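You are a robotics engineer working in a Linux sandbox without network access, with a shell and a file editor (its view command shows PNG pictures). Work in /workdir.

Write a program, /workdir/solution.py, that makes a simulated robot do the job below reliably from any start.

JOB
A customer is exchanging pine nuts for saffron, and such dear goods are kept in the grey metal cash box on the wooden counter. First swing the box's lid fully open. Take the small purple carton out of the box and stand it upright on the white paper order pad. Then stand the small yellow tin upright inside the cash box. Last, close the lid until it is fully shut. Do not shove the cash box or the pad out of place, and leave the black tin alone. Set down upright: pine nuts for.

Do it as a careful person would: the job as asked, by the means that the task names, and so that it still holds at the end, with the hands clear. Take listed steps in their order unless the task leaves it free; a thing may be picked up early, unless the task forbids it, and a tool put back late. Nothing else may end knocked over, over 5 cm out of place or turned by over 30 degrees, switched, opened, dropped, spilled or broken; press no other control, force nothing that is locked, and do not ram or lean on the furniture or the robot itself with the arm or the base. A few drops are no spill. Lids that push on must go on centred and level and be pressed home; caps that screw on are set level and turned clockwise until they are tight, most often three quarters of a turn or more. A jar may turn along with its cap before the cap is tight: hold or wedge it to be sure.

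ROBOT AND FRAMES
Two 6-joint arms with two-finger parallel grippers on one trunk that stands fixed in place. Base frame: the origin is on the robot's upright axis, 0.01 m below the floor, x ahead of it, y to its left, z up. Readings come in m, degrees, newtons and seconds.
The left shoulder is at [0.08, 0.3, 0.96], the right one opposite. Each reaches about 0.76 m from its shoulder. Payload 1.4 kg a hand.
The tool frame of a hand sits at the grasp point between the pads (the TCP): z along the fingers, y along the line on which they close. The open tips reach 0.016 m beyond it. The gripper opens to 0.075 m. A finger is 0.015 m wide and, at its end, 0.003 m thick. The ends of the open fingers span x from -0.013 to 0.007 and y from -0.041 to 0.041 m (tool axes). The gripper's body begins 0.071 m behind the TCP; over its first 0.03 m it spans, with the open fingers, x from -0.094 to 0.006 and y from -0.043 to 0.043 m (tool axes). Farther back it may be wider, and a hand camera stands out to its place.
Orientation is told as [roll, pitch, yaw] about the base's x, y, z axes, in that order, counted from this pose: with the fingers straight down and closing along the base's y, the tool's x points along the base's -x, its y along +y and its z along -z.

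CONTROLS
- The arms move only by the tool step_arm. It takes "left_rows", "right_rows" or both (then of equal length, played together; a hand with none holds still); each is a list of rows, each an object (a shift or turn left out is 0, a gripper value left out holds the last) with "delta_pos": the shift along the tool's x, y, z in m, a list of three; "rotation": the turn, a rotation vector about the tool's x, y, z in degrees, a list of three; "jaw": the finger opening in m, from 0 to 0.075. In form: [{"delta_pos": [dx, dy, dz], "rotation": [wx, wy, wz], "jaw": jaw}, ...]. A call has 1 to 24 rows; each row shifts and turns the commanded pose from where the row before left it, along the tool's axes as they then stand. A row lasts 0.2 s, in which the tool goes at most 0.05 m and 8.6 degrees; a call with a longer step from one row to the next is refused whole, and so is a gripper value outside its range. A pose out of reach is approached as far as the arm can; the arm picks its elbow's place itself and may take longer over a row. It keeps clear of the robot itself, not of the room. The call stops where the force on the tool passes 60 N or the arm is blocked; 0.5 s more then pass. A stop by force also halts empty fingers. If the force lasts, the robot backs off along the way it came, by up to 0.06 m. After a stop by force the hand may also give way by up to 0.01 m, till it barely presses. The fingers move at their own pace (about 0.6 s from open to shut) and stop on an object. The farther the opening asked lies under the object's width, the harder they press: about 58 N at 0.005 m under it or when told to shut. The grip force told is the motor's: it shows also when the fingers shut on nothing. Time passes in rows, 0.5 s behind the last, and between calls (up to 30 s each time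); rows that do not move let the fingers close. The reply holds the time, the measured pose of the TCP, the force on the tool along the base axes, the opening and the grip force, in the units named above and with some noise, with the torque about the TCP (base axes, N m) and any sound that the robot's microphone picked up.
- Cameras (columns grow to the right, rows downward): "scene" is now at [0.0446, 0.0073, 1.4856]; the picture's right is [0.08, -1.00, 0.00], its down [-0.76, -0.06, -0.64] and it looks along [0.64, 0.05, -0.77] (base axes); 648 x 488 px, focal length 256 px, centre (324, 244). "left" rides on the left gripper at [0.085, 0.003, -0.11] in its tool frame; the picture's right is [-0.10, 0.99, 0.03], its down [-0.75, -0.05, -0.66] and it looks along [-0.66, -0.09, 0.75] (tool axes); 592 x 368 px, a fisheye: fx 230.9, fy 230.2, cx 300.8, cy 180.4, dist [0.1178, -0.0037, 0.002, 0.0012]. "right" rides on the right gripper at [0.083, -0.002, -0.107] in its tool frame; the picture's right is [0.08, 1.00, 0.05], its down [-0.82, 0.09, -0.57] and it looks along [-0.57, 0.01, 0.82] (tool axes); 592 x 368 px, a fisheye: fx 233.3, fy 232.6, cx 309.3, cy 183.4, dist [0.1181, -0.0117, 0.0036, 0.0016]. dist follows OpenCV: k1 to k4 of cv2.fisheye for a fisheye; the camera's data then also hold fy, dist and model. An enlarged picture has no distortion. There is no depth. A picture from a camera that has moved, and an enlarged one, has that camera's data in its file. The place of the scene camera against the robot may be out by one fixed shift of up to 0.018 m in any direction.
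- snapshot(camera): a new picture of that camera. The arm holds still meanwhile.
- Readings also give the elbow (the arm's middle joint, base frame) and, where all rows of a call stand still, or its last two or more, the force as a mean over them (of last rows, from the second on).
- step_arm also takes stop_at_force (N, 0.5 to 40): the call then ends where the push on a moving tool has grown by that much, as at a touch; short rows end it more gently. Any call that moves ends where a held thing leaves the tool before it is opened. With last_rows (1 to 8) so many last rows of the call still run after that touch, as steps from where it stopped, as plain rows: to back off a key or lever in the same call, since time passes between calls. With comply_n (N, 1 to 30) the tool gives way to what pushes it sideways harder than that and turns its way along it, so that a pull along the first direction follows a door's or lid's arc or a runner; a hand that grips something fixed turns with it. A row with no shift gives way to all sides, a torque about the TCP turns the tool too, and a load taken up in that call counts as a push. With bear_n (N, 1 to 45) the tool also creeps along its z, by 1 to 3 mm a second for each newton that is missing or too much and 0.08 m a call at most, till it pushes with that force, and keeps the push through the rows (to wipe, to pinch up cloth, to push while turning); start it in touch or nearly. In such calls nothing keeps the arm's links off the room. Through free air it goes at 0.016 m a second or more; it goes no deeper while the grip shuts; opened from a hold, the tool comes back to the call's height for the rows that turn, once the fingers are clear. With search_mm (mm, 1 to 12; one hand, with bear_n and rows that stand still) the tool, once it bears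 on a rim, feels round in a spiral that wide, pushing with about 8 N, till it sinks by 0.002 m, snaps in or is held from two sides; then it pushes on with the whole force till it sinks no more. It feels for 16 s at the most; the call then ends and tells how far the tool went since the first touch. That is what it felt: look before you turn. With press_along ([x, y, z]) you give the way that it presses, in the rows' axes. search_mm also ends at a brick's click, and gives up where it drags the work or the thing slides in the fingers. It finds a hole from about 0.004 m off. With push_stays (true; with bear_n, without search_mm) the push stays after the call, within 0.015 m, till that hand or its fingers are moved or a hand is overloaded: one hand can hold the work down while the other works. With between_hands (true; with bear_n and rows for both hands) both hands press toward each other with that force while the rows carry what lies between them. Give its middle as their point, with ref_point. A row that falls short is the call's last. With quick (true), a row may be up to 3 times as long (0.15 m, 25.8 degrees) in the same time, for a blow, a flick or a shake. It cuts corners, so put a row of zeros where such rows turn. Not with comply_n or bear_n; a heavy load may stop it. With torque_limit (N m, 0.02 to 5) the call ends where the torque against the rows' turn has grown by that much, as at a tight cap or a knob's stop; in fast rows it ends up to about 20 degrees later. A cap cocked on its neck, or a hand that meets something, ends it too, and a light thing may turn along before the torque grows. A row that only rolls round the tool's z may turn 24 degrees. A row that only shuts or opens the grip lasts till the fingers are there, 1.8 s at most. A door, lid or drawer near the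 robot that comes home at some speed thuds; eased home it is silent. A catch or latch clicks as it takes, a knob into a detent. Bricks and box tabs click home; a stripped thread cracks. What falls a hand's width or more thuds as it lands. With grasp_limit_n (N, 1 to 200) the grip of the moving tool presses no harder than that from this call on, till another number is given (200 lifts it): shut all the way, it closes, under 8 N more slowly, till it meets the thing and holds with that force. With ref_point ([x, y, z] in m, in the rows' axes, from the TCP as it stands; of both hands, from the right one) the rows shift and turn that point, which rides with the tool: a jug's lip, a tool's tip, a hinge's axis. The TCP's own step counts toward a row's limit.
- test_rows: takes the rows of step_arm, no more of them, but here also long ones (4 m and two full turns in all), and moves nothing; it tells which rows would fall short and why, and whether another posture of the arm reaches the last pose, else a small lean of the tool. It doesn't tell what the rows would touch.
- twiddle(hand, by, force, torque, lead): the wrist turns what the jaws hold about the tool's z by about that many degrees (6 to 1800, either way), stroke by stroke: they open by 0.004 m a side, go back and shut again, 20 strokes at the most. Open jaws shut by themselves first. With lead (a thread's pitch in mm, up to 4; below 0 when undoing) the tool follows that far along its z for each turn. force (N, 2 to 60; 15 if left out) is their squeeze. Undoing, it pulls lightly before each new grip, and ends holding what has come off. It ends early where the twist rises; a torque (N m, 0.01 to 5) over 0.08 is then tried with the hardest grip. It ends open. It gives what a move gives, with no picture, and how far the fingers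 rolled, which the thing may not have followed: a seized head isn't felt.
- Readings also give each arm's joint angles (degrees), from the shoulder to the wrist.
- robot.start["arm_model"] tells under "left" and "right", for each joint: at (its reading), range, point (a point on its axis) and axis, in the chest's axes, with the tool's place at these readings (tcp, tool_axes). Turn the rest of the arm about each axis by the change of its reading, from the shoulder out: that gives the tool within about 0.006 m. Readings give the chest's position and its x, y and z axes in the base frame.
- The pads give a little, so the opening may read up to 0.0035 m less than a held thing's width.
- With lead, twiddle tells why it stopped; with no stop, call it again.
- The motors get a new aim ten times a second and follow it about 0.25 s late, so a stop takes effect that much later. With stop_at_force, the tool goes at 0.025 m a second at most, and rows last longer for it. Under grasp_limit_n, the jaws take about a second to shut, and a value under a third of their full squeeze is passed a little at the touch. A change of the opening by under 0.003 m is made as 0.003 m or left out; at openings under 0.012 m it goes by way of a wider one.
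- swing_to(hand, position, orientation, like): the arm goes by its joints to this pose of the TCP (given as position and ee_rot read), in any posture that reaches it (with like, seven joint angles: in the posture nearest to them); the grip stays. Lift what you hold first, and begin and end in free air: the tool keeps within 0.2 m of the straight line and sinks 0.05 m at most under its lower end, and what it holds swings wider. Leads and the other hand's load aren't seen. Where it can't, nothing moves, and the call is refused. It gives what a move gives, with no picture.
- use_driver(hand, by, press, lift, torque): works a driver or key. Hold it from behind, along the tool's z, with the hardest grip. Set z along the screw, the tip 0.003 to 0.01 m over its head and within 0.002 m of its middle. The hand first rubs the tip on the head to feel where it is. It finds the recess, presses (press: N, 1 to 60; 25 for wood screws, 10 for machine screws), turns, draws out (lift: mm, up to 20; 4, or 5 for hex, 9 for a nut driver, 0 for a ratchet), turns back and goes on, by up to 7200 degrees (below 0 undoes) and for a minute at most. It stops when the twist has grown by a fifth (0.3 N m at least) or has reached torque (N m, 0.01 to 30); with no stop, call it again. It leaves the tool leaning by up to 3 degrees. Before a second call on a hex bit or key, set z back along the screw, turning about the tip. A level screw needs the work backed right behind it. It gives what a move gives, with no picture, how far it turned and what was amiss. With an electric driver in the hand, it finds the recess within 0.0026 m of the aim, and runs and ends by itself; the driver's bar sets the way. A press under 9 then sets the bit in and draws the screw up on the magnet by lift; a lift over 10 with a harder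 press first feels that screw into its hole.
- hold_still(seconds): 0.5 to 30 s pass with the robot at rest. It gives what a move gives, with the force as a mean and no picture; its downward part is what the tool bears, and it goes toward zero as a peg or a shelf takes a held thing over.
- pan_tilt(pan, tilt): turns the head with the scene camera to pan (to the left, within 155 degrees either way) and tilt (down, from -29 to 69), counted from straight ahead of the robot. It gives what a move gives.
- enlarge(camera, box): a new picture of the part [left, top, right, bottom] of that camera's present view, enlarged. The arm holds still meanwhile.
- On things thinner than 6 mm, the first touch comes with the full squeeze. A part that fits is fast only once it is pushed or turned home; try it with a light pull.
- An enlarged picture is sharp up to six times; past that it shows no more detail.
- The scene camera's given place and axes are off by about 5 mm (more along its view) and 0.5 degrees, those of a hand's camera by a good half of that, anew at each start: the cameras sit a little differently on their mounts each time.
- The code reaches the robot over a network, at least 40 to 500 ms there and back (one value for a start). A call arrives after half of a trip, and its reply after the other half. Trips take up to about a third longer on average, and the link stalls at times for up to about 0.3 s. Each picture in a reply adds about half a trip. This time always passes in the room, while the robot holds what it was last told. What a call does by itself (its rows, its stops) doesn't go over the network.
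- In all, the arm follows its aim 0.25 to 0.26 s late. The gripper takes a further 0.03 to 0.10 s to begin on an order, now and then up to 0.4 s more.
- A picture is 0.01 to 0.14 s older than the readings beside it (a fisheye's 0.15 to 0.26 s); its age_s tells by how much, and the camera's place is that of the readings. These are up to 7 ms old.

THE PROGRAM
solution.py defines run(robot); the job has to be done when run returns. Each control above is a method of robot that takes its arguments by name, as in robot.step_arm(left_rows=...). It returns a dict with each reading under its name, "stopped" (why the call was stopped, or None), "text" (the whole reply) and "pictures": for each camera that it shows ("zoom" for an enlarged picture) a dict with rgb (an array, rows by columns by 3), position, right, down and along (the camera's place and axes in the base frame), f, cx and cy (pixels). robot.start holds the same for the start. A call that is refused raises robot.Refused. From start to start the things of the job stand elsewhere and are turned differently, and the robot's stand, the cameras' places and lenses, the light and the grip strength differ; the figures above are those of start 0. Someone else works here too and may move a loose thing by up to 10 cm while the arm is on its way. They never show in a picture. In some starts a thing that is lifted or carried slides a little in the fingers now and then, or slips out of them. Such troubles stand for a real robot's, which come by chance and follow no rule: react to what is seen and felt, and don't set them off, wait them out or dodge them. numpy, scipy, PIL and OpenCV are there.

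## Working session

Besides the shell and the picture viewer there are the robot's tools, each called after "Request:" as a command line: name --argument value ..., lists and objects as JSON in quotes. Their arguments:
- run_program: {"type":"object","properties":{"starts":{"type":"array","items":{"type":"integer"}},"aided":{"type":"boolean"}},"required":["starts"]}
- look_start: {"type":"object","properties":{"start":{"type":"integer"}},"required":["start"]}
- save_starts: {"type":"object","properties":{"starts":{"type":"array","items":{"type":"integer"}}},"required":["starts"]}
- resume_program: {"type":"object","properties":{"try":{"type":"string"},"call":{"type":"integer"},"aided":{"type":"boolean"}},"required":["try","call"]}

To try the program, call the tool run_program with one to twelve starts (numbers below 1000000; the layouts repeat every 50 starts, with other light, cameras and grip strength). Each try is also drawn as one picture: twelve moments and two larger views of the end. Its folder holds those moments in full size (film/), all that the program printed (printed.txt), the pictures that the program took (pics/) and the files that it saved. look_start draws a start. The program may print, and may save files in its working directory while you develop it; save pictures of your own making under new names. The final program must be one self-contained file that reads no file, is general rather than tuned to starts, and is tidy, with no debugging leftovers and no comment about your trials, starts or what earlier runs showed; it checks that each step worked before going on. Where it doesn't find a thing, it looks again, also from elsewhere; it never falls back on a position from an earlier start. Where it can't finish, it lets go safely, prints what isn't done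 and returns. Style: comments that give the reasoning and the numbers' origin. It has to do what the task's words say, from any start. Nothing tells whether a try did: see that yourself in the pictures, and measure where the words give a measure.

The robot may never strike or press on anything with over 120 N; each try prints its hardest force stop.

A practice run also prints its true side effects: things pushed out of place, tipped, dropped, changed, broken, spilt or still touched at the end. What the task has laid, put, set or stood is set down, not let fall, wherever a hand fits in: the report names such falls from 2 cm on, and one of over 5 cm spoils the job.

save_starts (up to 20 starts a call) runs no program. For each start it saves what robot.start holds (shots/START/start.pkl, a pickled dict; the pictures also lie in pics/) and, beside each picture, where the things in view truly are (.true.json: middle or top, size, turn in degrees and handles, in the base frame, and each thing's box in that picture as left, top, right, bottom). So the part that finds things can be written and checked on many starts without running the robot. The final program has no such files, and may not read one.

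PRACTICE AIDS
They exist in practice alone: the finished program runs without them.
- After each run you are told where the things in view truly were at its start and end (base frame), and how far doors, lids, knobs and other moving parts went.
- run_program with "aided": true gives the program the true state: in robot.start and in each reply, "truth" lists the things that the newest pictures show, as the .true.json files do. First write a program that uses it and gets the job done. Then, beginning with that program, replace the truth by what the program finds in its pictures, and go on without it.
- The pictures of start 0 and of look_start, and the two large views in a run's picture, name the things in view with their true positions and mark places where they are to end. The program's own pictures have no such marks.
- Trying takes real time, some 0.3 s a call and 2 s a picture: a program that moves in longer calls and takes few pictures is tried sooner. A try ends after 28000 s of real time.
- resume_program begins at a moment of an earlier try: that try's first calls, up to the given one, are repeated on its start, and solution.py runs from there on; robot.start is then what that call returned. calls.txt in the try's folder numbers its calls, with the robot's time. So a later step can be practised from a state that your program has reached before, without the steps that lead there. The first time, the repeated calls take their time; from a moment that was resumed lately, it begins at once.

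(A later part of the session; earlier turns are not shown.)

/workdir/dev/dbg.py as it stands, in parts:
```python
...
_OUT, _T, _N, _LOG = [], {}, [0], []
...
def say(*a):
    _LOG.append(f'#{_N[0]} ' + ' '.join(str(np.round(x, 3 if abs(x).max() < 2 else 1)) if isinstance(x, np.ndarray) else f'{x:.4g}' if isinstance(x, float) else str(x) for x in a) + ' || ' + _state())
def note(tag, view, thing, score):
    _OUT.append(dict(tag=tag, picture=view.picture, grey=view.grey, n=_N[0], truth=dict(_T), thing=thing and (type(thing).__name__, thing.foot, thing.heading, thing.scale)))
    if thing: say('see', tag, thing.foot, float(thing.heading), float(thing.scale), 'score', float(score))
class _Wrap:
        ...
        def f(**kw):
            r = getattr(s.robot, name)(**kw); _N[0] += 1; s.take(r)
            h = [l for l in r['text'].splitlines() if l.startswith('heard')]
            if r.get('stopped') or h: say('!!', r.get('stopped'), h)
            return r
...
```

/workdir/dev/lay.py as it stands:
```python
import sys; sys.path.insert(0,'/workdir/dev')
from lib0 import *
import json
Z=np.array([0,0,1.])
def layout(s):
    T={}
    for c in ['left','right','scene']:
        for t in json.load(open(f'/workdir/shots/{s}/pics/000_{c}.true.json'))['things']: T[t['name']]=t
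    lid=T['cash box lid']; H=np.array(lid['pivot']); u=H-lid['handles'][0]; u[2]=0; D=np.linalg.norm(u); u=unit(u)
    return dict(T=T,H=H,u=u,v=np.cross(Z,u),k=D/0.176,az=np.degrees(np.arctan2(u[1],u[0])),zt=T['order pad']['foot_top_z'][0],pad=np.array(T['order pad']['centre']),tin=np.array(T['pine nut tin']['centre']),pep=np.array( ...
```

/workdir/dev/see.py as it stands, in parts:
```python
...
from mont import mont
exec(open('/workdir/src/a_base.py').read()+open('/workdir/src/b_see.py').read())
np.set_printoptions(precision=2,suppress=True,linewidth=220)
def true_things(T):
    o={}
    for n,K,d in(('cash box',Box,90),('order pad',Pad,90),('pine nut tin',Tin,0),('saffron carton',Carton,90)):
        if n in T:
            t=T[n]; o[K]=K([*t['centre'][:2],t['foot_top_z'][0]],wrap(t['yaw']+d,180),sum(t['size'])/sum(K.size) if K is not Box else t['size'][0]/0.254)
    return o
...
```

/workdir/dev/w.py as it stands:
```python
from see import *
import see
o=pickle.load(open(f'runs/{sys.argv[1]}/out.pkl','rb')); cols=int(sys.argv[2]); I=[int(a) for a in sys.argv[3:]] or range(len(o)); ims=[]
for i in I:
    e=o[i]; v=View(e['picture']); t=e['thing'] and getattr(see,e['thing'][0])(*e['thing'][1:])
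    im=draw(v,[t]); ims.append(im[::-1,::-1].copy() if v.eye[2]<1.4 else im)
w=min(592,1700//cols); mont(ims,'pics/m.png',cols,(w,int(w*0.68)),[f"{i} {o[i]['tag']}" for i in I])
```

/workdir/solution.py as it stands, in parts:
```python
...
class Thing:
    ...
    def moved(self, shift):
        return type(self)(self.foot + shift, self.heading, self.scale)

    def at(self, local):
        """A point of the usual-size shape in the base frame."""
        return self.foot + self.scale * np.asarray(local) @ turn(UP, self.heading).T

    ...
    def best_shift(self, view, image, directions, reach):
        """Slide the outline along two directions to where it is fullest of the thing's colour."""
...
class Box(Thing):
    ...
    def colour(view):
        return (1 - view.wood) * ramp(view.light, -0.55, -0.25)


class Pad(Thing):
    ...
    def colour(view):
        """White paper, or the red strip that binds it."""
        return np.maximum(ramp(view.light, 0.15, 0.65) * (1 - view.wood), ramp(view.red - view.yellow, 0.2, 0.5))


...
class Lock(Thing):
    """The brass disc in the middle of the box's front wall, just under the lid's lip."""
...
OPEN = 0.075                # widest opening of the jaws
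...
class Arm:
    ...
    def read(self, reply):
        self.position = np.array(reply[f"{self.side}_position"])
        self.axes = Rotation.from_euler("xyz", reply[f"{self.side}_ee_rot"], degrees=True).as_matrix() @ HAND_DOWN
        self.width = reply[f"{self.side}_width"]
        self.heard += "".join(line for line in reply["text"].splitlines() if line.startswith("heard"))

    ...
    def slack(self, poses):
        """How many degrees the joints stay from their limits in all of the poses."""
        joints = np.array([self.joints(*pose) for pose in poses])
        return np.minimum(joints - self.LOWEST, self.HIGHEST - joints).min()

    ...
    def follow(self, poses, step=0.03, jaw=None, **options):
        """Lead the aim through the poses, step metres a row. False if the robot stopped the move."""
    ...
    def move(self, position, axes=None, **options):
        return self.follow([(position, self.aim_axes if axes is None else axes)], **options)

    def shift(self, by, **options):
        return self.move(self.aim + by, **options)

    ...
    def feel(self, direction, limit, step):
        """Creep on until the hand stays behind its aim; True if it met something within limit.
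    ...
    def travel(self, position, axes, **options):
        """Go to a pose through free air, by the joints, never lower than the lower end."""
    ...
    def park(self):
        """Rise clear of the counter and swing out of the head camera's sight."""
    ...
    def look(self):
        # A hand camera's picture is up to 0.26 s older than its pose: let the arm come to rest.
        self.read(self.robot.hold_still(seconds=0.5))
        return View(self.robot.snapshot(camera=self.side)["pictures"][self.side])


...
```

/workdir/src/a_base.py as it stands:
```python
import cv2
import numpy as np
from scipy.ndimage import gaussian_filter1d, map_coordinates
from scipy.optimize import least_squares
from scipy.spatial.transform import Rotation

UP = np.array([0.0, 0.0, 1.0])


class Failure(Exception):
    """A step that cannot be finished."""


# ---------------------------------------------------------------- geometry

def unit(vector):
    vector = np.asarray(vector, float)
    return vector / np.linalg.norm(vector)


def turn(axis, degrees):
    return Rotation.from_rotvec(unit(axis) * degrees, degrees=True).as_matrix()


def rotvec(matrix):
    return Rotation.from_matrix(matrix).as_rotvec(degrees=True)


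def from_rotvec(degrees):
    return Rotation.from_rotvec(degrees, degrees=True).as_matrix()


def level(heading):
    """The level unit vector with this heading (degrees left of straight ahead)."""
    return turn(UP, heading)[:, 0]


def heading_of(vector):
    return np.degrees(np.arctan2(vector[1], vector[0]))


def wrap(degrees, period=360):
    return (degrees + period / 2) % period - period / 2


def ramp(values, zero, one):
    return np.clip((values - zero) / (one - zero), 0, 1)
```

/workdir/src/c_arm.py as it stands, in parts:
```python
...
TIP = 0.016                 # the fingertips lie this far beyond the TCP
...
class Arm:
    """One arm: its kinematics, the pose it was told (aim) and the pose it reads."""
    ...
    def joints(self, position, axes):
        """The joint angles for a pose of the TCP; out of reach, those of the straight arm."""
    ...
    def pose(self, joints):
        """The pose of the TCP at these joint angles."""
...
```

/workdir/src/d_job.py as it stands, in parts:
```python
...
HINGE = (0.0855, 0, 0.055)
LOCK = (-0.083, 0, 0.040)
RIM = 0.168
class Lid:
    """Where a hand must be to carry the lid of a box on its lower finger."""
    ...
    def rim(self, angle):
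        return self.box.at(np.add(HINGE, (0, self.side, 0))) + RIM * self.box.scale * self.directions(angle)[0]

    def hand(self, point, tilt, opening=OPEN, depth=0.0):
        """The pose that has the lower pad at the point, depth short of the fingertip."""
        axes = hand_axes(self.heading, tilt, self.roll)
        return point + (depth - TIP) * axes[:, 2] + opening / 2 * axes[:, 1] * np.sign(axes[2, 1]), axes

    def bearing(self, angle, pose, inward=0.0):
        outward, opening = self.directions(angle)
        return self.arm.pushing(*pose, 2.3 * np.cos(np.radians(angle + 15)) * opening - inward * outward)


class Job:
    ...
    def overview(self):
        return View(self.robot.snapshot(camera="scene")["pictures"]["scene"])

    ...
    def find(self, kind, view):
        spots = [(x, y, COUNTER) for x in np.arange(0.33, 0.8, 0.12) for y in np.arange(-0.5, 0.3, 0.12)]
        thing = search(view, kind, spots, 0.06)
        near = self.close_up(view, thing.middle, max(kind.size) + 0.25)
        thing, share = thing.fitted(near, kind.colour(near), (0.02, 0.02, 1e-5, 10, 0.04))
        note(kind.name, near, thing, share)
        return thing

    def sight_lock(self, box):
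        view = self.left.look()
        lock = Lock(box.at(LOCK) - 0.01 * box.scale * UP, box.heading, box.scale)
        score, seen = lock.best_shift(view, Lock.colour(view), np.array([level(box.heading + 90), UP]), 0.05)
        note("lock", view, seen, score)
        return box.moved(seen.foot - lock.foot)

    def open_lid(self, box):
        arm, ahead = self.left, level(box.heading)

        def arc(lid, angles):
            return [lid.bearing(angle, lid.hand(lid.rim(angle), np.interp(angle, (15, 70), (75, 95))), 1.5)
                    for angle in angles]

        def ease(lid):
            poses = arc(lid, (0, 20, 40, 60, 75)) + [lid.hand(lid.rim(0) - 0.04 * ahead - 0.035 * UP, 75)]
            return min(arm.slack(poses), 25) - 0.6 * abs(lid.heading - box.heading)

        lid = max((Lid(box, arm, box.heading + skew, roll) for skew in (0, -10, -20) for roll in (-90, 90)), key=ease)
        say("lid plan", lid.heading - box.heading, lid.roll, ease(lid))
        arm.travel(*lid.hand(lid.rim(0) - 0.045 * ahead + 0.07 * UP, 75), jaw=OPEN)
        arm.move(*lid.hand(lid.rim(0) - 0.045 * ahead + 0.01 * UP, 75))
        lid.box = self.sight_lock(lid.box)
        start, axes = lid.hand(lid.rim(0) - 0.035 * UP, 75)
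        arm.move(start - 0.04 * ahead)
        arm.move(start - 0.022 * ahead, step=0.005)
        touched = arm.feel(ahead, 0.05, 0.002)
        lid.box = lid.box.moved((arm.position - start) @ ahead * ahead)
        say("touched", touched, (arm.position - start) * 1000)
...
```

```bash
cd /workdir && grep -v '^ ' runs/023_start0/log.txt | cut -c1-220; echo; grep -v '^ ' runs/023_start3/log.txt | cut -c1-220; python dev/w.py 023_start0 4
```

```text
#7 see cash box [0.524 0.06  0.9  ] -8.311 0.9857 score 0.85 || lid -0.0 box 0,0 y0 t0 carton [0.491, 0.065, 0.944] t0 y82 tin [0.506, -0.137, 0.939] t0 y-167
#8 see order pad [ 0.638 -0.155  0.9  ] 84.44 0.9998 score 0.85 || lid -0.0 box 0,0 y0 t0
#9 see yellow tin [ 0.516 -0.139  0.9  ] 0 1.014 score 0.8917 || lid -0.0 box 0,0 y0 t0
#9 lid plan 0 90 25 || lid -0.0 box 0,0 y0 t0
#14 see lock [0.443 0.067 0.918] -8.311 0.9857 score 0.5943 || lid -0.0 box 0,0 y0 t0
#18 touched True [-23.    2.2   9.2] || lid -0.0 box 1,-1 y0 t0 carton [0.492, 0.065, 0.944] t0 y82
#20 see lock [0.422 0.084 0.933] -8.311 0.9857 score 0.559 || lid -0.0 box 1,-1 y0 t0
#21 flick [-2.8 -2.  -4.4] || lid -0.0 box 2,-1 y0 t0 carton [0.493, 0.065, 0.944] t0 y82
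#24 arc 30 [-1.9 -1.  -8.3]  || lid -0.0 box 2,-1 y0 t0
#25 arc 45 [-3.  -0.1 -2.5]  || lid -0.0 box 2,-1 y0 t0
#26 arc 60 [-2.5  2.  -0.8]  || lid -0.0 box 2,-1 y0 t0
#27 arc 70 [-2.7  2.7 -0.8]  || lid -0.0 box 2,-1 y0 t0
#28 arc 75 [-2.1 -0.1 -0.2]  || lid -0.0 box 2,-1 y0 t0
#29 arc 80 [-3.1  2.2  2.4]  || lid -0.0 box 2,-1 y0 t0
#30 arc 85 [-3.2  0.7  2.3]  || lid -0.0 box 2,-1 y0 t0
#31 arc 90 [-4.1  0.9  3.1]  || lid -0.0 box 2,-1 y0 t0
#32 arc 100 [-4.2  1.1  6.4]  || lid -0.0 box 2,-1 y0 t0
#36 see open [0.524 0.06  0.9  ] -8.311 0.9857 score 0 || lid -0.0 box 2,-1 y0 t0
Traceback (most recent call last):
AttributeError: 'NoneType' object has no attribute 'middle'

#36 end || lid -0.0 box 2,-1 y0 t0

#7 see cash box [0.498 0.128 0.9  ] 1.302 0.9052 score 0.65 || lid -0.0 box 0,0 y0 t0 carton [0.488, 0.122, 0.928] t0 y91 tin [0.432, -0.118, 0.924] t0 y15
#8 see order pad [ 0.585 -0.157  0.9  ] 45.22 0.9448 score 0.9583 || lid -0.0 box 0,0 y0 t0
#9 see yellow tin [ 0.422 -0.108  0.9  ] 0 0.9903 score 0.875 || lid -0.0 box 0,0 y0 t0
#9 lid plan 0 90 24.44 || lid -0.0 box 0,0 y0 t0
#13 see lock [0.422 0.134 0.91 ] 1.302 0.9052 score 0.8993 || lid -0.0 box 0,0 y0 t0
#33 touched True [ 9.7  1.5 -0.9] || lid -0.0 box 0,0 y0 t0 carton [0.489, 0.053, 0.928] t0 y91
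#35 see lock [0.432 0.131 0.905] 1.302 0.9052 score 0.7896 || lid -0.0 box 0,0 y0 t0
#36 !! None ['heard: click'] || lid -0.0 box 0,0 y0 t0
#36 flick [ 3.4 -3.1 -1.9] || lid -0.0 box 0,0 y0 t0
#39 arc 30 [-1.   0.7 -7.8] heard: click || lid -0.0 box 0,0 y0 t0
#40 arc 45 [-3.   0.8 -3.7] heard: click || lid -0.0 box 0,0 y0 t0
#41 arc 60 [-2.8  0.4 -2.8] heard: click || lid -0.0 box 0,0 y0 t0
#42 arc 70 [-2.9  0.9 -3. ] heard: click || lid -0.0 box 0,0 y0 t0
#43 arc 75 [-3.   1.   1.8] heard: click || lid -0.0 box 0,0 y0 t0
#44 arc 80 [-3.   1.   2.3] heard: click || lid -0.0 box 0,0 y0 t0
#45 arc 85 [-2.3 -0.4  2.1] heard: click || lid -0.0 box 0,0 y0 t0
#46 arc 90 [-2.5  1.   2.4] heard: click || lid -0.0 box 0,0 y0 t0
#47 arc 100 [-3.9  1.3  2.4] heard: click || lid -0.0 box 0,0 y0 t0
#51 see open [0.498 0.128 0.9  ] 1.302 0.9052 score 0 || lid -0.0 box 0,0 y0 t0
Traceback (most recent call last):
AttributeError: 'NoneType' object has no attribute 'middle'

#51 end || lid -0.0 box 0,0 y0 t0
```

View /workdir/pics/m.png

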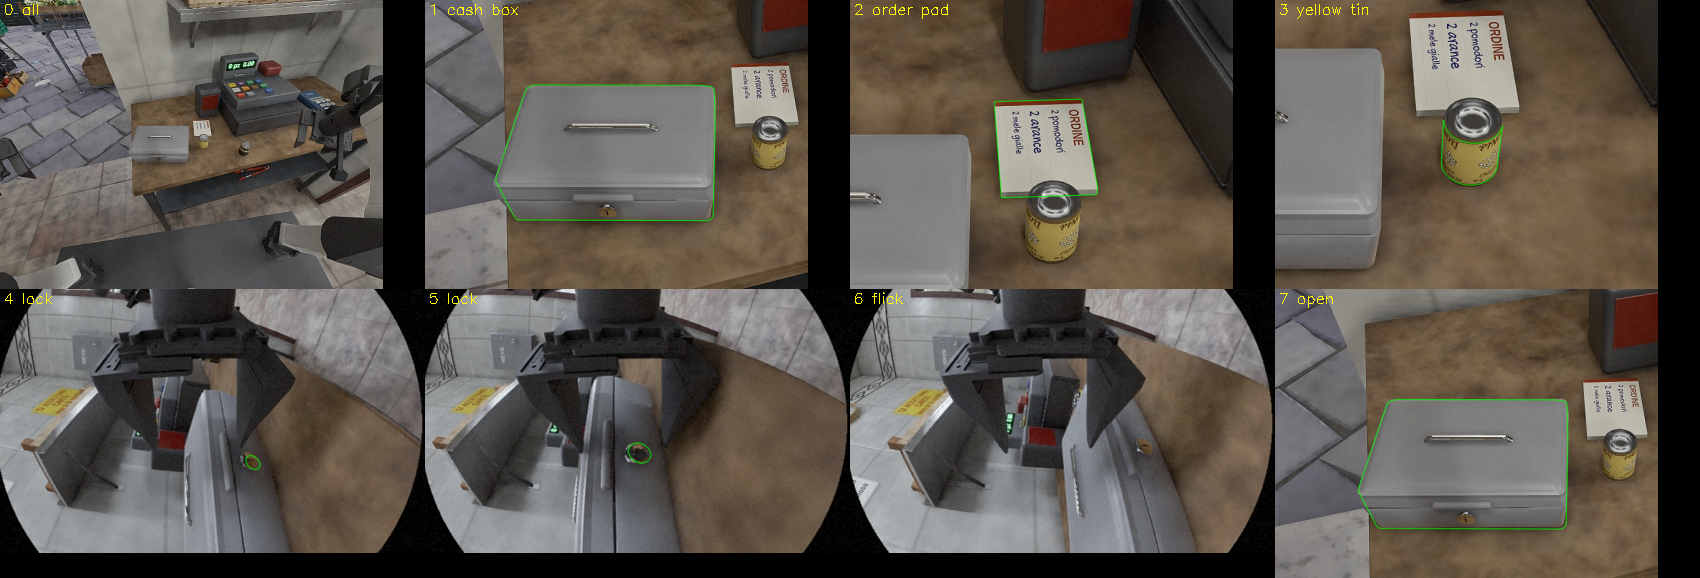

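```bash
cd /workdir && python dev/w.py 023_start0 2 4 5 && cp pics/m.png pics/a.png && python dev/w.py 023_start3 2 5 6 && python -c "
import cv2,numpy as np
cv2.imwrite('pics/m.png',np.vstack([cv2.imread('pics/a.png'),cv2.imread('pics/m.png')]))"; cat dev/p8.py; sed -n 15,24p runs/023_start0/calls.txt | cut -c1-400
```

```text
def frame(A):
    T=truth(A.last); lid=T['cash box lid']; H=np.array(lid['pivot']); c=np.array(T['cash box']['centre']); u=H-c; u[2]=0; u=unit(u)
    return H,u,np.cross(Z,u),np.degrees(np.arctan2(u[1],u[0]))
def main(robot,L,R,out):
    H0,u0,v0,k,az=boxframe(truth(robot.start))
    R.go(R.pc+[-0.02,0,0.2],ori(0,20))
    L.go([0.38,0.3,1.1],ori(0,30),jaw=0.075)
    robot.pan_tilt(pan=5,tilt=50); snap(robot,'scene')
    Q=ori(az-5,80,-90); up=Q[:,1]*np.sign(Q[2,1])
    def tcp(P,Q): return P-0.016*Q[:,2]+0.0375*Q[:,1]*np.sign(Q[2,1])
    L.go(tcp(H0-0.21*k*u0+0.06*Z,Q),Q)
    for pitch,ds in ((0,(0.07,0.09,0.11,0.13,0.149)),(20,(0.03,0.05,0.07,0.09,0.11,0.13,0.149))):
      for d in ds:
        H,u,v,az=frame(L); Q=ori(az-5,80,-90)
        w=H-0.168*k*u-0.035*Z
        L.go(tcp(w-0.03*u,Q),Q); L.go(tcp(w-0.008*u,Q),step=0.005); lag=(L.pc-L.p)@u
        for i in range(10):
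            L.go(L.pc+0.002*u)
            if (L.pc-L.p)@u-lag>0.002: break
        tip=L.p+0.016*L.R[:,2]-0.0375*up; p=L.pc.copy(); H1=frame(L)[0]
        hold=H+rot(v,15)@(((tip-H)@u+0.003)*u)
        ph,Qh=lead('left',tcp(hold,Q),Q,2.2*Z)
        L.path([(p+d*unit(Z+0.04*u),rot(v,pitch)@Q),(ph,Qh)],step=0.15,astep=25.7,quick=True)
        t=truth(L.last); H2=frame(L)[0]
        print(f"pitch {pitch} d {d} tip {(tip-H)@u/k:.4f} {tip[2]-H[2]:.3f} pushed {(H1-H)@u*1000:.0f} lid {t['cash box lid']['now']} tilt {t['cash box']['tilt']} moved {(H2-H1)@u*1000:.0f} {(H2-H1)@v*1000:.0f} yaw {frame(L)[3]-az:.1f} rise {L.p[2]-p[2]:.3f} lag {L.pc[2]-L.p[2]:.3f}",[l for l in L.last['text'].split('\n') if l.startswith(('heard','stop'))])
        L.go(p+(H2-H1)+0.02*Z-0.003*u,Q,step=0.008); h=[l for l in L.last['text'].split('\n') if l.startswith(('heard','stop'))]
        L.go(L.pc-0.03*u)
        if t['cash box lid']['now']>1: print('    lowered',truth(L.last)['cash box lid']['now'],h); break
    print('carton',truth(L.last).get('saffron carton'))
15 22.6 s step_arm
16 23.9 s step_arm
17 24.7 s step_arm
18 25.5 s step_arm
19 26.5 s hold_still
20 26.6 s snapshot
21 27.8 s step_arm
22 28.8 s hold_still
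23 28.9 s snapshot
24 30.3 s step_arm
```

View /workdir/pics/m.png

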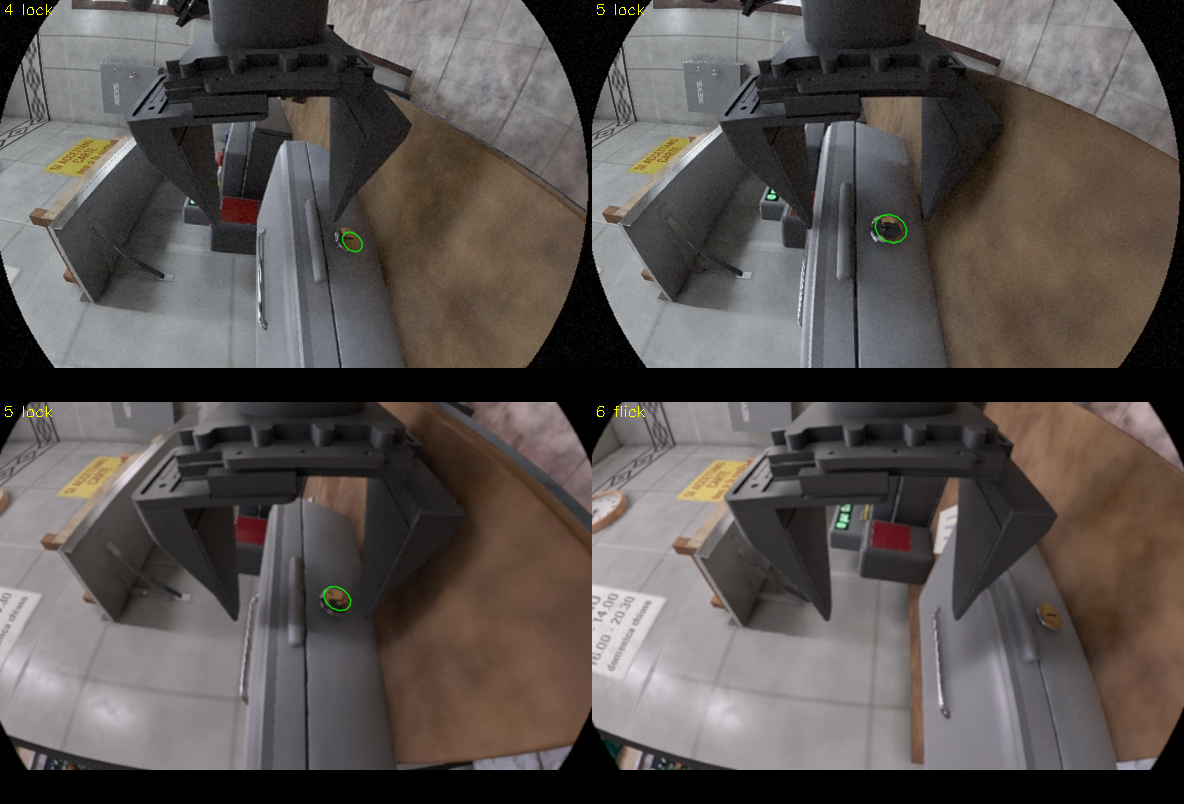

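```bash
cd /workdir && cat > dev/build.sh <<'E'
cd /workdir; cat src/[a-z]_*.py $1 dev/dbg.py > solution.py; python -c "import ast;ast.parse(open('solution.py').read())"
E
python - <<'E'
s=open('src/d_job.py').read()
a=s.index("    def sight_lock"); b=s.index("    def open_lid")
s=s[:a]+'''    def sight_lock(self, box):
        """The ray from the left hand's camera to the lock: the eye and a point on it."""
        view = self.left.look()
        lock = Lock(box.at(LOCK) - 0.01 * box.scale * UP, box.heading, box.scale)
        score, seen = lock.best_shift(view, Lock.colour(view), np.array([level(box.heading + 90), UP]), 0.05)
        note("lock", view, seen, score)
        return view.eye, seen.middle

    def touch_wall(self, lid):
        arm, ahead = self.left, level(lid.box.heading)
        rays = []
        for height in (0.07, 0.0):
            arm.travel(*lid.hand(lid.rim(0) - 0.055 * ahead + height * UP, 75), jaw=OPEN)
            rays.append(self.sight_lock(lid.box))
        lock = lid.box.at(LOCK)
        lid.box = lid.box.moved(crossing(rays, lock) - lock)
        say("lock shift", (lid.box.at(LOCK) - lock) * 1000)
        start, axes = lid.hand(lid.rim(0) - 0.03 * lid.box.scale * UP, 75)
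        arm.move(start - 0.035 * ahead)
        arm.move(start - 0.016 * ahead, step=0.005)
        touched = arm.feel(ahead, 0.04, 0.002)
        lid.box = lid.box.moved((arm.position - start) @ ahead * ahead)
        say("touched", touched, (arm.position - start) * 1000)
        lock = lid.box.at(LOCK)
        lid.box = lid.box.moved(self.sight_lock(lid.box)[1] - lock)
        say("lock shift", (lid.box.at(LOCK) - lock) * 1000)

'''+s[b:]
open('src/d_job.py','w').write(s)
s=open('src/a_base.py').read()
s=s.replace('''def ramp(''','''def crossing(rays, guess):
    """The point nearest to some rays (each an eye and a point, good to 1.5 mm) and a guess (good to 15 mm)."""
    across = [np.eye(3) - np.outer(unit(point - eye), unit(point - eye)) for eye, point in rays]
    pull = sum(plane @ (point - guess) for plane, (_, point) in zip(across, rays))
    return guess + np.linalg.solve(sum(across) + 0.01 * np.eye(3), pull)


def ramp(''')
open('src/a_base.py','w').write(s)
E
cat > dev/e1.py <<'E'
def _do(self):
    self.right.park(); self.left.park(); self.robot.pan_tilt(pan=-8, tilt=50)
    view = self.overview(); box = self.find(Box, view)
    arm, ahead = self.left, level(box.heading)
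    lid = Lid(box, arm, box.heading, 90)
    self.touch_wall(lid)
    def tr():
        self.robot.snapshot(camera='left'); return np.array(_T['cash box']['centre'])
    def arc(angles, tilt=75): return [lid.bearing(a, lid.hand(lid.rim(a), tilt), 1.5) for a in angles]
    c0 = np.array(_T['cash box']['centre'])
    for d, lean, pitch, hold in ((0.149, 0.12, 0, 25), (0.149, 0.04, 0, 35), (0.149, 0.1, 0, 38), (0.149, 0.16, 0, 20), (0.12, 0.08, 0, 20), (0.11, 0.1, 15, 22), (0.149, 0.15, 15, 30)):
        axes = arm.aim_axes
        top = (arm.aim + d * unit(UP + lean * ahead), turn(level(box.heading + 90), pitch) @ axes)
        sl = arm.slack([top])
        arm.heard = ''
        if sl < 0: say('skip'); continue
        arm.follow([top] + arc([hold], 75 - pitch / 2), step=0.15, quick=True)
        c1 = np.array(_T['cash box']['centre'])
        say('FLICK', d, lean, pitch, hold, 'slack', sl, 'moved', (c1 - c0) @ ahead * 1000, (arm.position - arm.aim) * 1000, arm.heard)
        lid.box = lid.box.moved((c1 - c0) * [1, 1, 0])
        if _T['cash box lid']['now'] > 1:
            arm.follow(arc(np.linspace(hold, 2, 6)), step=0.01)
        arm.shift(-0.05 * ahead)
        c0 = np.array(_T['cash box']['centre']); lid.box = lid.box.moved((c0 - c1) * [1, 1, 0])
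        start, axes = lid.hand(lid.rim(0) - 0.03 * lid.box.scale * UP, 75)
        arm.move(start - 0.035 * ahead, axes); arm.move(start - 0.008 * ahead, step=0.005); arm.feel(ahead, 0.04, 0.002)
        c0 = np.array(_T['cash box']['centre'])
Job.do = _do
E
sh dev/build.sh dev/e1.py
```

```text
(no output)
```

Request:
run_program --starts '[0,3]' --aided true

```text
start 0: the program ran to its end; ended at 146 s after 159 calls; force stops 0; side effects: cash box is still touched; picture: runs/024_start0/film.png
truly, at the start (base frame, m): cash box lid middle [0.509, 0.063, 0.988], turned to -0.0 degrees (shut 0.0, open 105.0); saffron carton middle [0.491, 0.065, 0.944], turned 82.0 degrees; order pad middle [0.626, -0.152, 0.914], turned 174.0 degrees; pine nut tin middle [0.506, -0.137, 0.939], turned -167.0 degrees; pepper tin middle [0.435, -0.318, 0.939], turned 79.0 degrees; cash box middle [0.511, 0.063, 0.937], turned -98.0 degrees; cash register void key middle [0.656, -0.343, 1.078], slid to -0.0 (shut 0.0, open 0.004); cash register drawer release key middle [0.662, -0.395, 1.078], slid to -0.0 (shut 0.0, open 0.004); cash register drawer middle [0.683, -0.491, 0.944], slid to 0.0 (shut 0.0, open 0.24); cash register bag key middle [0.706, -0.337, 1.078], slid to -0.0 (shut 0.0, open 0.004)
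truly, at the end (base frame, m): cash box lid middle [0.53, 0.054, 0.988], turned to -0.0 degrees (shut 0.0, open 105.0); saffron carton middle [0.512, 0.057, 0.944], turned 83.0 degrees; order pad middle [0.626, -0.152, 0.914], turned 174.0 degrees; pine nut tin middle [0.506, -0.137, 0.939], turned -167.0 degrees; cash box middle [0.532, 0.053, 0.937], turned -97.0 degrees; pepper tin middle [0.435, -0.318, 0.939], turned 79.0 degrees; cash register drawer release key middle [0.662, -0.395, 1.078], slid to -0.0 (shut 0.0, open 0.004); cash register void key middle [0.656, -0.343, 1.078], slid to -0.0 (shut 0.0, open 0.004); cash register total key middle [0.675, -0.498, 1.078], slid to -0.0 (shut 0.0, open 0.004); cash register juice key middle [0.712, -0.388, 1.078], slid to -0.0 (shut 0.0, open 0.004); cash register bag key middle [0.706, -0.337, 1.078], slid to -0.0 (shut 0.0, open 0.004); cash register chestnuts key middle [0.718, -0.44, 1.078], slid to -0.0 (shut 0.0, open 0.004); cash register drawer middle [0.683, -0.491, 0.944], slid to 0.0 (shut 0.0, open 0.24)
truly, parts that move: cash box lid turns from 0 (shut) to 105 (open) degrees: -0 at the start, -0 to -0 on the way, -0 at the end; cash register void key slides from 0 (shut) to 4 (open) mm: -0 at the start, -0 to -0 on the way, -0 at the end; cash register drawer release key slides from 0 (shut) to 4 (open) mm: -0 at the start, -0 to -0 on the way, -0 at the end; cash register drawer slides from 0 (shut) to 240 (open) mm: 0 at the start, 0 to 0 on the way, 0 at the end; cash register bag key slides from 0 (shut) to 4 (open) mm: -0 at the start, -0 to -0 on the way, -0 at the end; cash register juice key slides from 0 (shut) to 4 (open) mm: -0 at the start, -0 to -0 on the way, -0 at the end; cash register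 total key slides from 0 (shut) to 4 (open) mm: -0 at the start, -0 to -0 on the way, -0 at the end; cash register chestnuts key slides from 0 (shut) to 4 (open) mm: -0 at the start, -0 to -0 on the way, -0 at the end

start 3: the program ran to its end; ended at 132 s after 131 calls; force stops 0; side effects: cash box was pushed out of place; cash box is still touched; picture: runs/024_start3/film.png
truly, at the start (base frame, m): cash box lid middle [0.505, 0.123, 0.969], turned to -0.0 degrees (shut 0.0, open 105.0); saffron carton middle [0.488, 0.122, 0.928], turned 91.0 degrees; order pad middle [0.597, -0.168, 0.899], turned -45.0 degrees; pine nut tin middle [0.432, -0.118, 0.924], turned 15.0 degrees; pepper tin middle [0.387, -0.269, 0.924], turned 87.0 degrees; cash box middle [0.507, 0.123, 0.921], turned -89.0 degrees; cash register drawer middle [0.627, -0.498, 0.93], slid to 0.0 (shut 0.0, open 0.24); cash register void key middle [0.615, -0.348, 1.064], slid to -0.0 (shut 0.0, open 0.004); cash register drawer release key middle [0.616, -0.4, 1.064], slid to -0.0 (shut 0.0, open 0.004); cash register total key middle [0.619, -0.504, 1.064], slid to -0.0 (shut 0.0, open 0.004); cash register bag key middle [0.665, -0.347, 1.064], slid to -0.0 (shut 0.0, open 0.004); cash register juice key middle [0.666, -0.399, 1.064], slid to -0.0 (shut 0.0, open 0.004); cash register chestnuts key middle [0.667, -0.451, 1.064], slid to -0.0 (shut 0.0, open 0.004); cash register parsley key middle [0.669, -0.502, 1.064], slid to -0.0 (shut 0.0, open 0.004)
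truly, at the end (base frame, m): cash box lid middle [0.568, 0.116, 0.969], turned to -0.0 degrees (shut 0.0, open 105.0); saffron carton middle [0.552, 0.046, 0.928], turned 95.0 degrees; order pad middle [0.597, -0.168, 0.899], turned -45.0 degrees; pine nut tin middle [0.432, -0.118, 0.924], turned 15.0 degrees; cash box top [0.57, 0.116, 0.899], turned -85.0 degrees; cash box middle [0.57, 0.116, 0.921], turned -85.0 degrees; pepper tin middle [0.387, -0.269, 0.924], turned 87.0 degrees; cash register drawer release key middle [0.616, -0.4, 1.064], slid to -0.0 (shut 0.0, open 0.004); cash register void key middle [0.615, -0.348, 1.064], slid to -0.0 (shut 0.0, open 0.004); cash register total key middle [0.619, -0.504, 1.064], slid to -0.0 (shut 0.0, open 0.004); cash register juice key middle [0.666, -0.399, 1.064], slid to -0.0 (shut 0.0, open 0.004); cash register chestnuts key middle [0.667, -0.451, 1.064], slid to -0.0 (shut 0.0, open 0.004); cash register bag key middle [0.665, -0.347, 1.064], slid to -0.0 (shut 0.0, open 0.004); cash register parsley key middle [0.669, -0.502, 1.064], slid to -0.0 (shut 0.0, open 0.004); cash register drawer middle [0.627, -0.498, 0.93], slid to 0.0 (shut 0.0, open 0.24); cash register wine key middle [0.716, -0.397, 1.064], slid to -0.0 (shut 0.0, open 0.004)
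truly, parts that move: cash box lid turns from 0 (shut) to 105 (open) degrees: -0 at the start, -0 to 29.8 on the way, -0 at the end; cash register drawer slides from 0 (shut) to 240 (open) mm: 0 at the start, 0 to 0 on the way, 0 at the end; cash register void key slides from 0 (shut) to 4 (open) mm: -0 at the start, -0 to -0 on the way, -0 at the end; cash register drawer release key slides from 0 (shut) to 4 (open) mm: -0 at the start, -0 to -0 on the way, -0 at the end; cash register total key slides from 0 (shut) to 4 (open) mm: -0 at the start, -0 to -0 on the way, -0 at the end; cash register bag key slides from 0 (shut) to 4 (open) mm: -0 at the start, -0 to -0 on the way, -0 at the end; cash register juice key slides from 0 (shut) to 4 (open) mm: -0 at the start, -0 to -0 on the way, -0 at the end; cash register chestnuts key slides from 0 (shut) to 4 (open) mm: -0 at the start, -0 to -0 on the way, -0 at the end
```

```bash
cd /workdir && for s in 0 3; do grep -v '^ \|!!' runs/024_start$s/log.txt | sed 's/ carton.*//' | cut -c1-220; echo; done
```

```text
#7 see cash box [0.524 0.06  0.9  ] -8.403 0.9863 score 0.8333 || lid -0.0 box 0,0 y0 t0
#11 see lock [0.442 0.062 0.916] -8.403 0.9863 score 0.67 || lid -0.0 box 0,0 y0 t0
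#14 see lock [0.442 0.062 0.92 ] -8.403 0.9863 score 0.65 || lid -0.0 box 0,0 y0 t0
#14 lock shift [-8.1 -4.5 -5.5] || lid -0.0 box 0,0 y0 t0
#18 touched True [-17.2   3.8  -1.5] || lid -0.0 box 0,-1 y0 t0
#20 see lock [0.42  0.085 0.934] -8.403 0.9863 score 0.5729 || lid -0.0 box 0,-1 y0 t0
#20 lock shift [ 2.2 14.8 10. ] || lid -0.0 box 0,-1 y0 t0
#21 FLICK 0.149 0.12 0 25 slack 41.01 moved 0.9893 [-2.4 -2.2 -1.7] heard: click || lid -0.0 box 1,-1 y0 t0
#40 FLICK 0.149 0.04 0 35 slack 39.87 moved 0.1461 [-3.1 -0.5 11.5] heard: click || lid -0.0 box 1,-2 y0 t0
#59 FLICK 0.149 0.1 0 38 slack 39.53 moved 8.206 [ 0.7 -1.8  3. ] heard: click || lid -0.0 box 9,-4 y0 t0
#78 FLICK 0.149 0.16 0 20 slack 38.88 moved 5.239 [-5.1  1.6  6.6] heard: click || lid -0.0 box 14,-6 y0 t0
#98 FLICK 0.12 0.08 0 20 slack 39.21 moved 3.26 [ 2.8 -0.2 -6.6] heard: click || lid -0.0 box 17,-8 y1 t0
#118 FLICK 0.11 0.1 15 22 slack 47.68 moved 1.135 [0.2 2.7 4.4] heard: click || lid -0.0 box 18,-9 y2 t0
#139 FLICK 0.149 0.15 15 30 slack 46.89 moved 3.114 [-4.1  6.4  7.2] heard: click || lid -0.0 box 21,-10 y1 t0
#159 end || lid -0.0 box 21,-10 y1 t0

#7 see cash box [0.498 0.128 0.9  ] 1.251 0.9055 score 0.65 || lid -0.0 box 0,0 y0 t0
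#10 see lock [0.422 0.133 0.91 ] 1.251 0.9055 score 0.8991 || lid -0.0 box 0,0 y0 t0
#13 see lock [0.422 0.134 0.909] 1.251 0.9055 score 0.8795 || lid -0.0 box 0,0 y0 t0
#13 lock shift [  2.1   6.5 -19.3] || lid -0.0 box 0,0 y0 t0
#35 touched False [19.9  0.9 -1.8] || lid -0.0 box 0,0 y0 t0
#37 see lock [0.445 0.12  0.899] 1.251 0.9055 score 0.6246 || lid -0.0 box 0,0 y0 t0
#37 lock shift [  0.3 -13.3  -8.3] || lid -0.0 box 0,0 y0 t0
#38 FLICK 0.149 0.12 0 25 slack 41.49 moved 8.932 [-7.   1.8 -4.6]  || lid 18.0 box 9,-3 y1 t0
#51 FLICK 0.149 0.04 0 35 slack 41.97 moved -0.02182 [-5.2 -3.5  3.8] heard: click || lid -0.0 box 17,-4 y2 t0
#64 FLICK 0.149 0.1 0 38 slack 41.45 moved 14.04 [-1.   5.1 -5. ]  || lid 29.8 box 31,-2 y0 t0
#78 FLICK 0.149 0.16 0 20 slack 40.27 moved 13 [-0.3 -1.7  3.8] heard: click || lid -0.0 box 46,-3 y1 t0
#90 FLICK 0.12 0.08 0 20 slack 40.42 moved 3.977 [-4.9 -2.2 -7.4]  || lid 16.0 box 50,-4 y2 t0
#105 FLICK 0.11 0.1 15 22 slack 49.34 moved 3.955 [-10.6  -2.1 -16.9]  || lid 14.7 box 54,-6 y3 t0
#119 FLICK 0.149 0.15 15 30 slack 48.7 moved 8.976 [-0.8  2.4  5.4] heard: click || lid -0.0 box 63,-7 y4 t0
#131 end || lid -0.0 box 63,-7 y4 t0
```

```bash
cd /workdir && python -c "import mujoco" ; cat > dev/dyn.py <<'E'
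# rough model of the arm's own lag (PD joints, point masses), to see how the fingertip strays in a quick move
from see import *
exec(open('/workdir/src/c_arm.py').read()+open('/workdir/src/d_job.py').read())
class R0: start=pickle.load(open('/workdir/shots/0/start.pkl','rb'))
def chain(arm,q):
    out, across = level(q[0]), level(q[0] + 90)
    upper, fore, link = (turn(across, a) @ UP for a in np.cumsum(q[1:4]) - [0, arm.KINK, 0])
    sq=np.cross(across,link); p,ax=arm.pose(q)
    s=arm.base+arm.SHOULDER*out; e=s+arm.UPPER*upper; w=e+arm.FORE*fore; w2=w+arm.WRIST*link
    O=[arm.base,s,e,w,w2,w2]; A=[UP,across,across,across,-sq,ax[:,2]]
    M=[((s+e)/2,1.47,2),((e+w)/2,0.98,3),(w+0.06*link,0.47,4),(w2+0.04*ax[:,2],0.4,5),(w2+0.09*ax[:,2]+0.02*ax[:,0],0.7,6)]
    def J(P,n=6): return np.array([np.cross(A[i],P-O[i])*(i<n) for i in range(6)]).T
    H=np.diag([.032]*3+[.004]*3)+sum(m*J(P,n).T@J(P,n) for P,m,n in M)
    return p,ax,H,J
def fly(arm,start,poses,sign,T=0.9,kd=np.array([5,5,5,1.5,1.5,1.5]),load=None):
    P=[start]
    for p,a in poses:
        p0,a0=P[-1]; P+=[((p0+p)/2,a0@from_rotvec(rotvec(a0.T@a)/2)),(p,a)]
    Q=np.radians([arm.joints(*x) for x in P]); q=Q[0].copy(); v=np.zeros(6); dt=0.004; tr=[]
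    for t in np.arange(0,T,dt):
        qc=np.array([np.interp(t,np.arange(len(Q))*0.1,Q[:,i]) for i in range(6)])
        p,ax,H,J=chain(arm,np.degrees(q)); tip=p+TIP*ax[:,2]-sign*OPEN/2*ax[:,1]; tr.append(tip)
        tau=arm.STIFFNESS*(qc-q)
        if load is not None and tip[2]>load: tau=tau+J(tip).T@(-2.2*UP)
        v=np.linalg.solve(H+dt*np.diag(kd),H@v+dt*tau); q=q+dt*v
    return np.array(tr)
if __name__=='__main__':
  arm=Arm(R0,'left')
  for s in (0,3):
    box=true_things(layout(s)['T'])[Box]; ahead=level(box.heading); left=level(box.heading+90)
    for roll,tilt,skew,d,lean,pitch,hold in ((-90,80,-5,.09,.04,0,15),(-90,80,-5,.13,.04,0,15),(90,75,0,.149,.04,0,17),(90,75,0,.149,.12,0,25),(90,75,0,.149,.04,0,35),(90,75,0,.149,.1,0,38),(90,75,0,.149,.16,0,20),(90,75,0,.12,.08,0,20),(90,75,0,.11,.1,15,22),(90,75,0,.149,.15,15,30)):
        lid=Lid(box,arm,box.heading+skew,roll); st=lid.hand(lid.rim(0)-0.035*UP,tilt)
        top=(st[0]+d*unit(UP+lean*ahead),turn(left,pitch)@st[1]); h=lid.bearing(hold,lid.hand(lid.rim(hold),tilt-pitch/2),1.5)
        tr=fly(arm,st,[top,h],np.sign(st[1][2,1]),load=lid.rim(0)[2])-box.at(HINGE)
        z=tr[:,2]; r=np.where(z>0,np.hypot(tr@ahead,z),-tr@ahead)-RIM*box.scale; n=z.argmax(); f=lambda a,zz:np.interp(zz,z[:n+1],a[:n+1],right=np.nan)
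        zs=[0,.02,.04,.06,.08,.1]
        print(s,roll,tilt,d,lean,pitch,hold,'out',np.round(f(r,zs)*1000),f'max {r.max()*1000:.0f} min {r.min()*1000:.0f} side {(tr@left).min()*1000:.0f} {(tr@left).max()*1000:.0f} v {f(np.gradient(z)/.004,0):.2f} top {z.max():.3f}')
E
python dev/dyn.py
```

```text
0 -90 80 0.09 0.04 0 15 out [-3. -4. -3.  2.  8. nan] max 12 min -4 side -2 5 v 0.61 top 0.091
0 -90 80 0.13 0.04 0 15 out [-3. -5. -4.  0.  7. 16.] max 42 min -5 side -3 7 v 0.75 top 0.143
0 90 75 0.149 0.04 0 17 out [-3. -5. -4. -1.  5. 14.] max 44 min -5 side -10 6 v 0.72 top 0.147
0 90 75 0.149 0.12 0 25 out [ -7. -10. -11.  -8.  -3.   6.] max 40 min -11 side -8 3 v 0.71 top 0.151
0 90 75 0.149 0.04 0 35 out [-3. -5. -4. -1.  5. 14.] max 47 min -13 side -10 3 v 0.72 top 0.160
0 90 75 0.149 0.1 0 38 out [-6. -9. -9. -6. -1.  8.] max 44 min -14 side -8 2 v 0.72 top 0.162
0 90 75 0.149 0.16 0 20 out [ -9. -13. -14. -12.  -6.   2.] max 35 min -14 side -7 4 v 0.71 top 0.146
0 90 75 0.12 0.08 0 20 out [-5. -7. -7. -3.  3. 12.] max 21 min -7 side -7 2 v 0.63 top 0.115
0 90 75 0.11 0.1 15 22 out [ -9. -13. -14. -12.  -6.   2.] max 28 min -14 side -15 3 v 0.71 top 0.135
0 90 75 0.149 0.15 15 30 out [-12. -17. -18. -17. -12.  -5.] max 57 min -18 side -16 4 v 0.80 top 0.182
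3 -90 80 0.09 0.04 0 15 out [-3. -4. -2.  2.  9. nan] max 14 min -4 side -4 5 v 0.62 top 0.093
3 -90 80 0.13 0.04 0 15 out [-3. -5. -3.  1.  8. 17.] max 47 min -5 side -5 9 v 0.78 top 0.148
3 90 75 0.149 0.04 0 17 out [-3. -4. -3.  0.  7. 16.] max 44 min -5 side -11 8 v 0.72 top 0.144
3 90 75 0.149 0.12 0 25 out [-6. -9. -9. -7. -1.  8.] max 40 min -10 side -9 5 v 0.71 top 0.148
3 90 75 0.149 0.04 0 35 out [-3. -4. -3.  0.  7. 16.] max 47 min -11 side -11 4 v 0.72 top 0.156
3 90 75 0.149 0.1 0 38 out [-6. -8. -8. -5.  1. 10.] max 44 min -12 side -10 3 v 0.71 top 0.157
3 90 75 0.149 0.16 0 20 out [ -8. -12. -13. -10.  -4.   4.] max 35 min -13 side -8 5 v 0.71 top 0.144
3 90 75 0.12 0.08 0 20 out [-4. -7. -6. -2.  4. 13.] max 21 min -7 side -9 3 v 0.64 top 0.113
3 90 75 0.11 0.1 15 22 out [ -8. -12. -13. -10.  -4.   5.] max 28 min -13 side -18 4 v 0.71 top 0.133
3 90 75 0.149 0.15 15 30 out [-11. -15. -17. -15. -10.  -1.] max 58 min -17 side -19 6 v 0.81 top 0.181
```

```bash
cd /workdir && python - <<'E'
s=open('src/d_job.py').read()
a=s.index("    def sight_lock"); b=s.index("    def open_lid")
s=s[:a]+'''    def sight_lock(self, box):
        """The box shifted sideways and in height to where the left hand's camera sees its lock."""
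        view = self.left.look()
        lock = Lock(box.at(LOCK) - 0.01 * box.scale * UP, box.heading, box.scale)
        score, seen = lock.best_shift(view, Lock.colour(view), np.array([level(box.heading + 90), UP]), 0.05)
        note("lock", view, seen, score)
        say("lock shift", (seen.foot - lock.foot) * 1000)
        return box.moved(seen.foot - lock.foot)

    def touch_wall(self, lid, gap):
        arm, ahead = self.left, level(lid.box.heading)
        wall, axes = lid.hand(lid.rim(0) - 0.022 * UP, 75)
        arm.move(wall - (gap + 0.012) * ahead, axes)
        arm.move(wall - gap * ahead, step=0.005)
        touched = arm.feel(ahead, 2 * gap + 0.02, 0.002)
        say("touched", touched, (arm.position - wall) * 1000)
        lid.box = self.sight_lock(lid.box.moved((arm.position - wall) @ ahead * ahead))

'''+s[b:]
open('src/d_job.py','w').write(s)
s=open('src/a_base.py').read()
a=s.index("def crossing"); b=s.index("def ramp")
open('src/a_base.py','w').write(s[:a]+s[b:])
E
cat > dev/e1.py <<'E'
def _do(self):
    self.right.park(); self.left.park(); self.robot.pan_tilt(pan=-8, tilt=50)
    view = self.overview(); box = self.find(Box, view)
    arm, ahead = self.left, level(box.heading)
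    lid = Lid(box, arm, box.heading - 5, -90)
    for height in (0.07, 0.01):
        arm.travel(*lid.hand(lid.rim(0) - 0.05 * ahead + height * UP, 75), jaw=OPEN)
    lid.box = self.sight_lock(lid.box)
    self.touch_wall(lid, 0.03)
    def arc(angles, tilt=75): return [lid.bearing(a, lid.hand(lid.rim(a), tilt), 1.5) for a in angles]
    for d, lean, pitch, hold in ((0.09, 0.04, 0, 15), (0.11, 0.04, 0, 15), (0.13, 0.04, 0, 15), (0.149, 0.04, 0, 15), (0.06, 0.0, 20, 15), (0.08, 0.0, 20, 15), (0.1, 0.0, 20, 15)):
        self.touch_wall(lid, 0.008)
        arm.move(arm.aim + (lid.hand(lid.rim(0) - 0.043 * lid.box.scale * UP, 75)[0] - arm.aim) * UP, step=0.006)
        z0 = (arm.position - lid.hand(lid.rim(0), 75)[0])[2]
        c0 = np.array(_T['cash box']['centre'])
        axes = arm.aim_axes
        top = (arm.aim + d * unit(UP + lean * ahead), turn(level(box.heading + 90), pitch) @ axes)
        sl = arm.slack([top])
        arm.heard = ''
        if sl < 0: say('skip'); continue
        arm.follow([top] + arc([hold], 75), step=0.15, quick=True)
        c1 = np.array(_T['cash box']['centre'])
        say('FLICK', d, pitch, f'z0 {z0:.3f} moved {(c1 - c0) @ ahead * 1000:.0f}', (arm.position - arm.aim) * 1000, arm.heard[7:])
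        lid.box = lid.box.moved((c1 - c0) * [1, 1, 0])
        if _T['cash box lid']['now'] > 1 or _T['cash box']['tilt'] > 1:
            arm.follow([lid.bearing(a, lid.hand(lid.rim(a) - 0.002 * ahead, 75)) for a in (12, 8, 4, 0)], step=0.01)
        arm.shift(-0.05 * ahead)
        c0 = np.array(_T['cash box']['centre']); lid.box = lid.box.moved((c0 - c1) * [1, 1, 0])
Job.do = _do
E
sh dev/build.sh dev/e1.py
```

```text
(no output)
```

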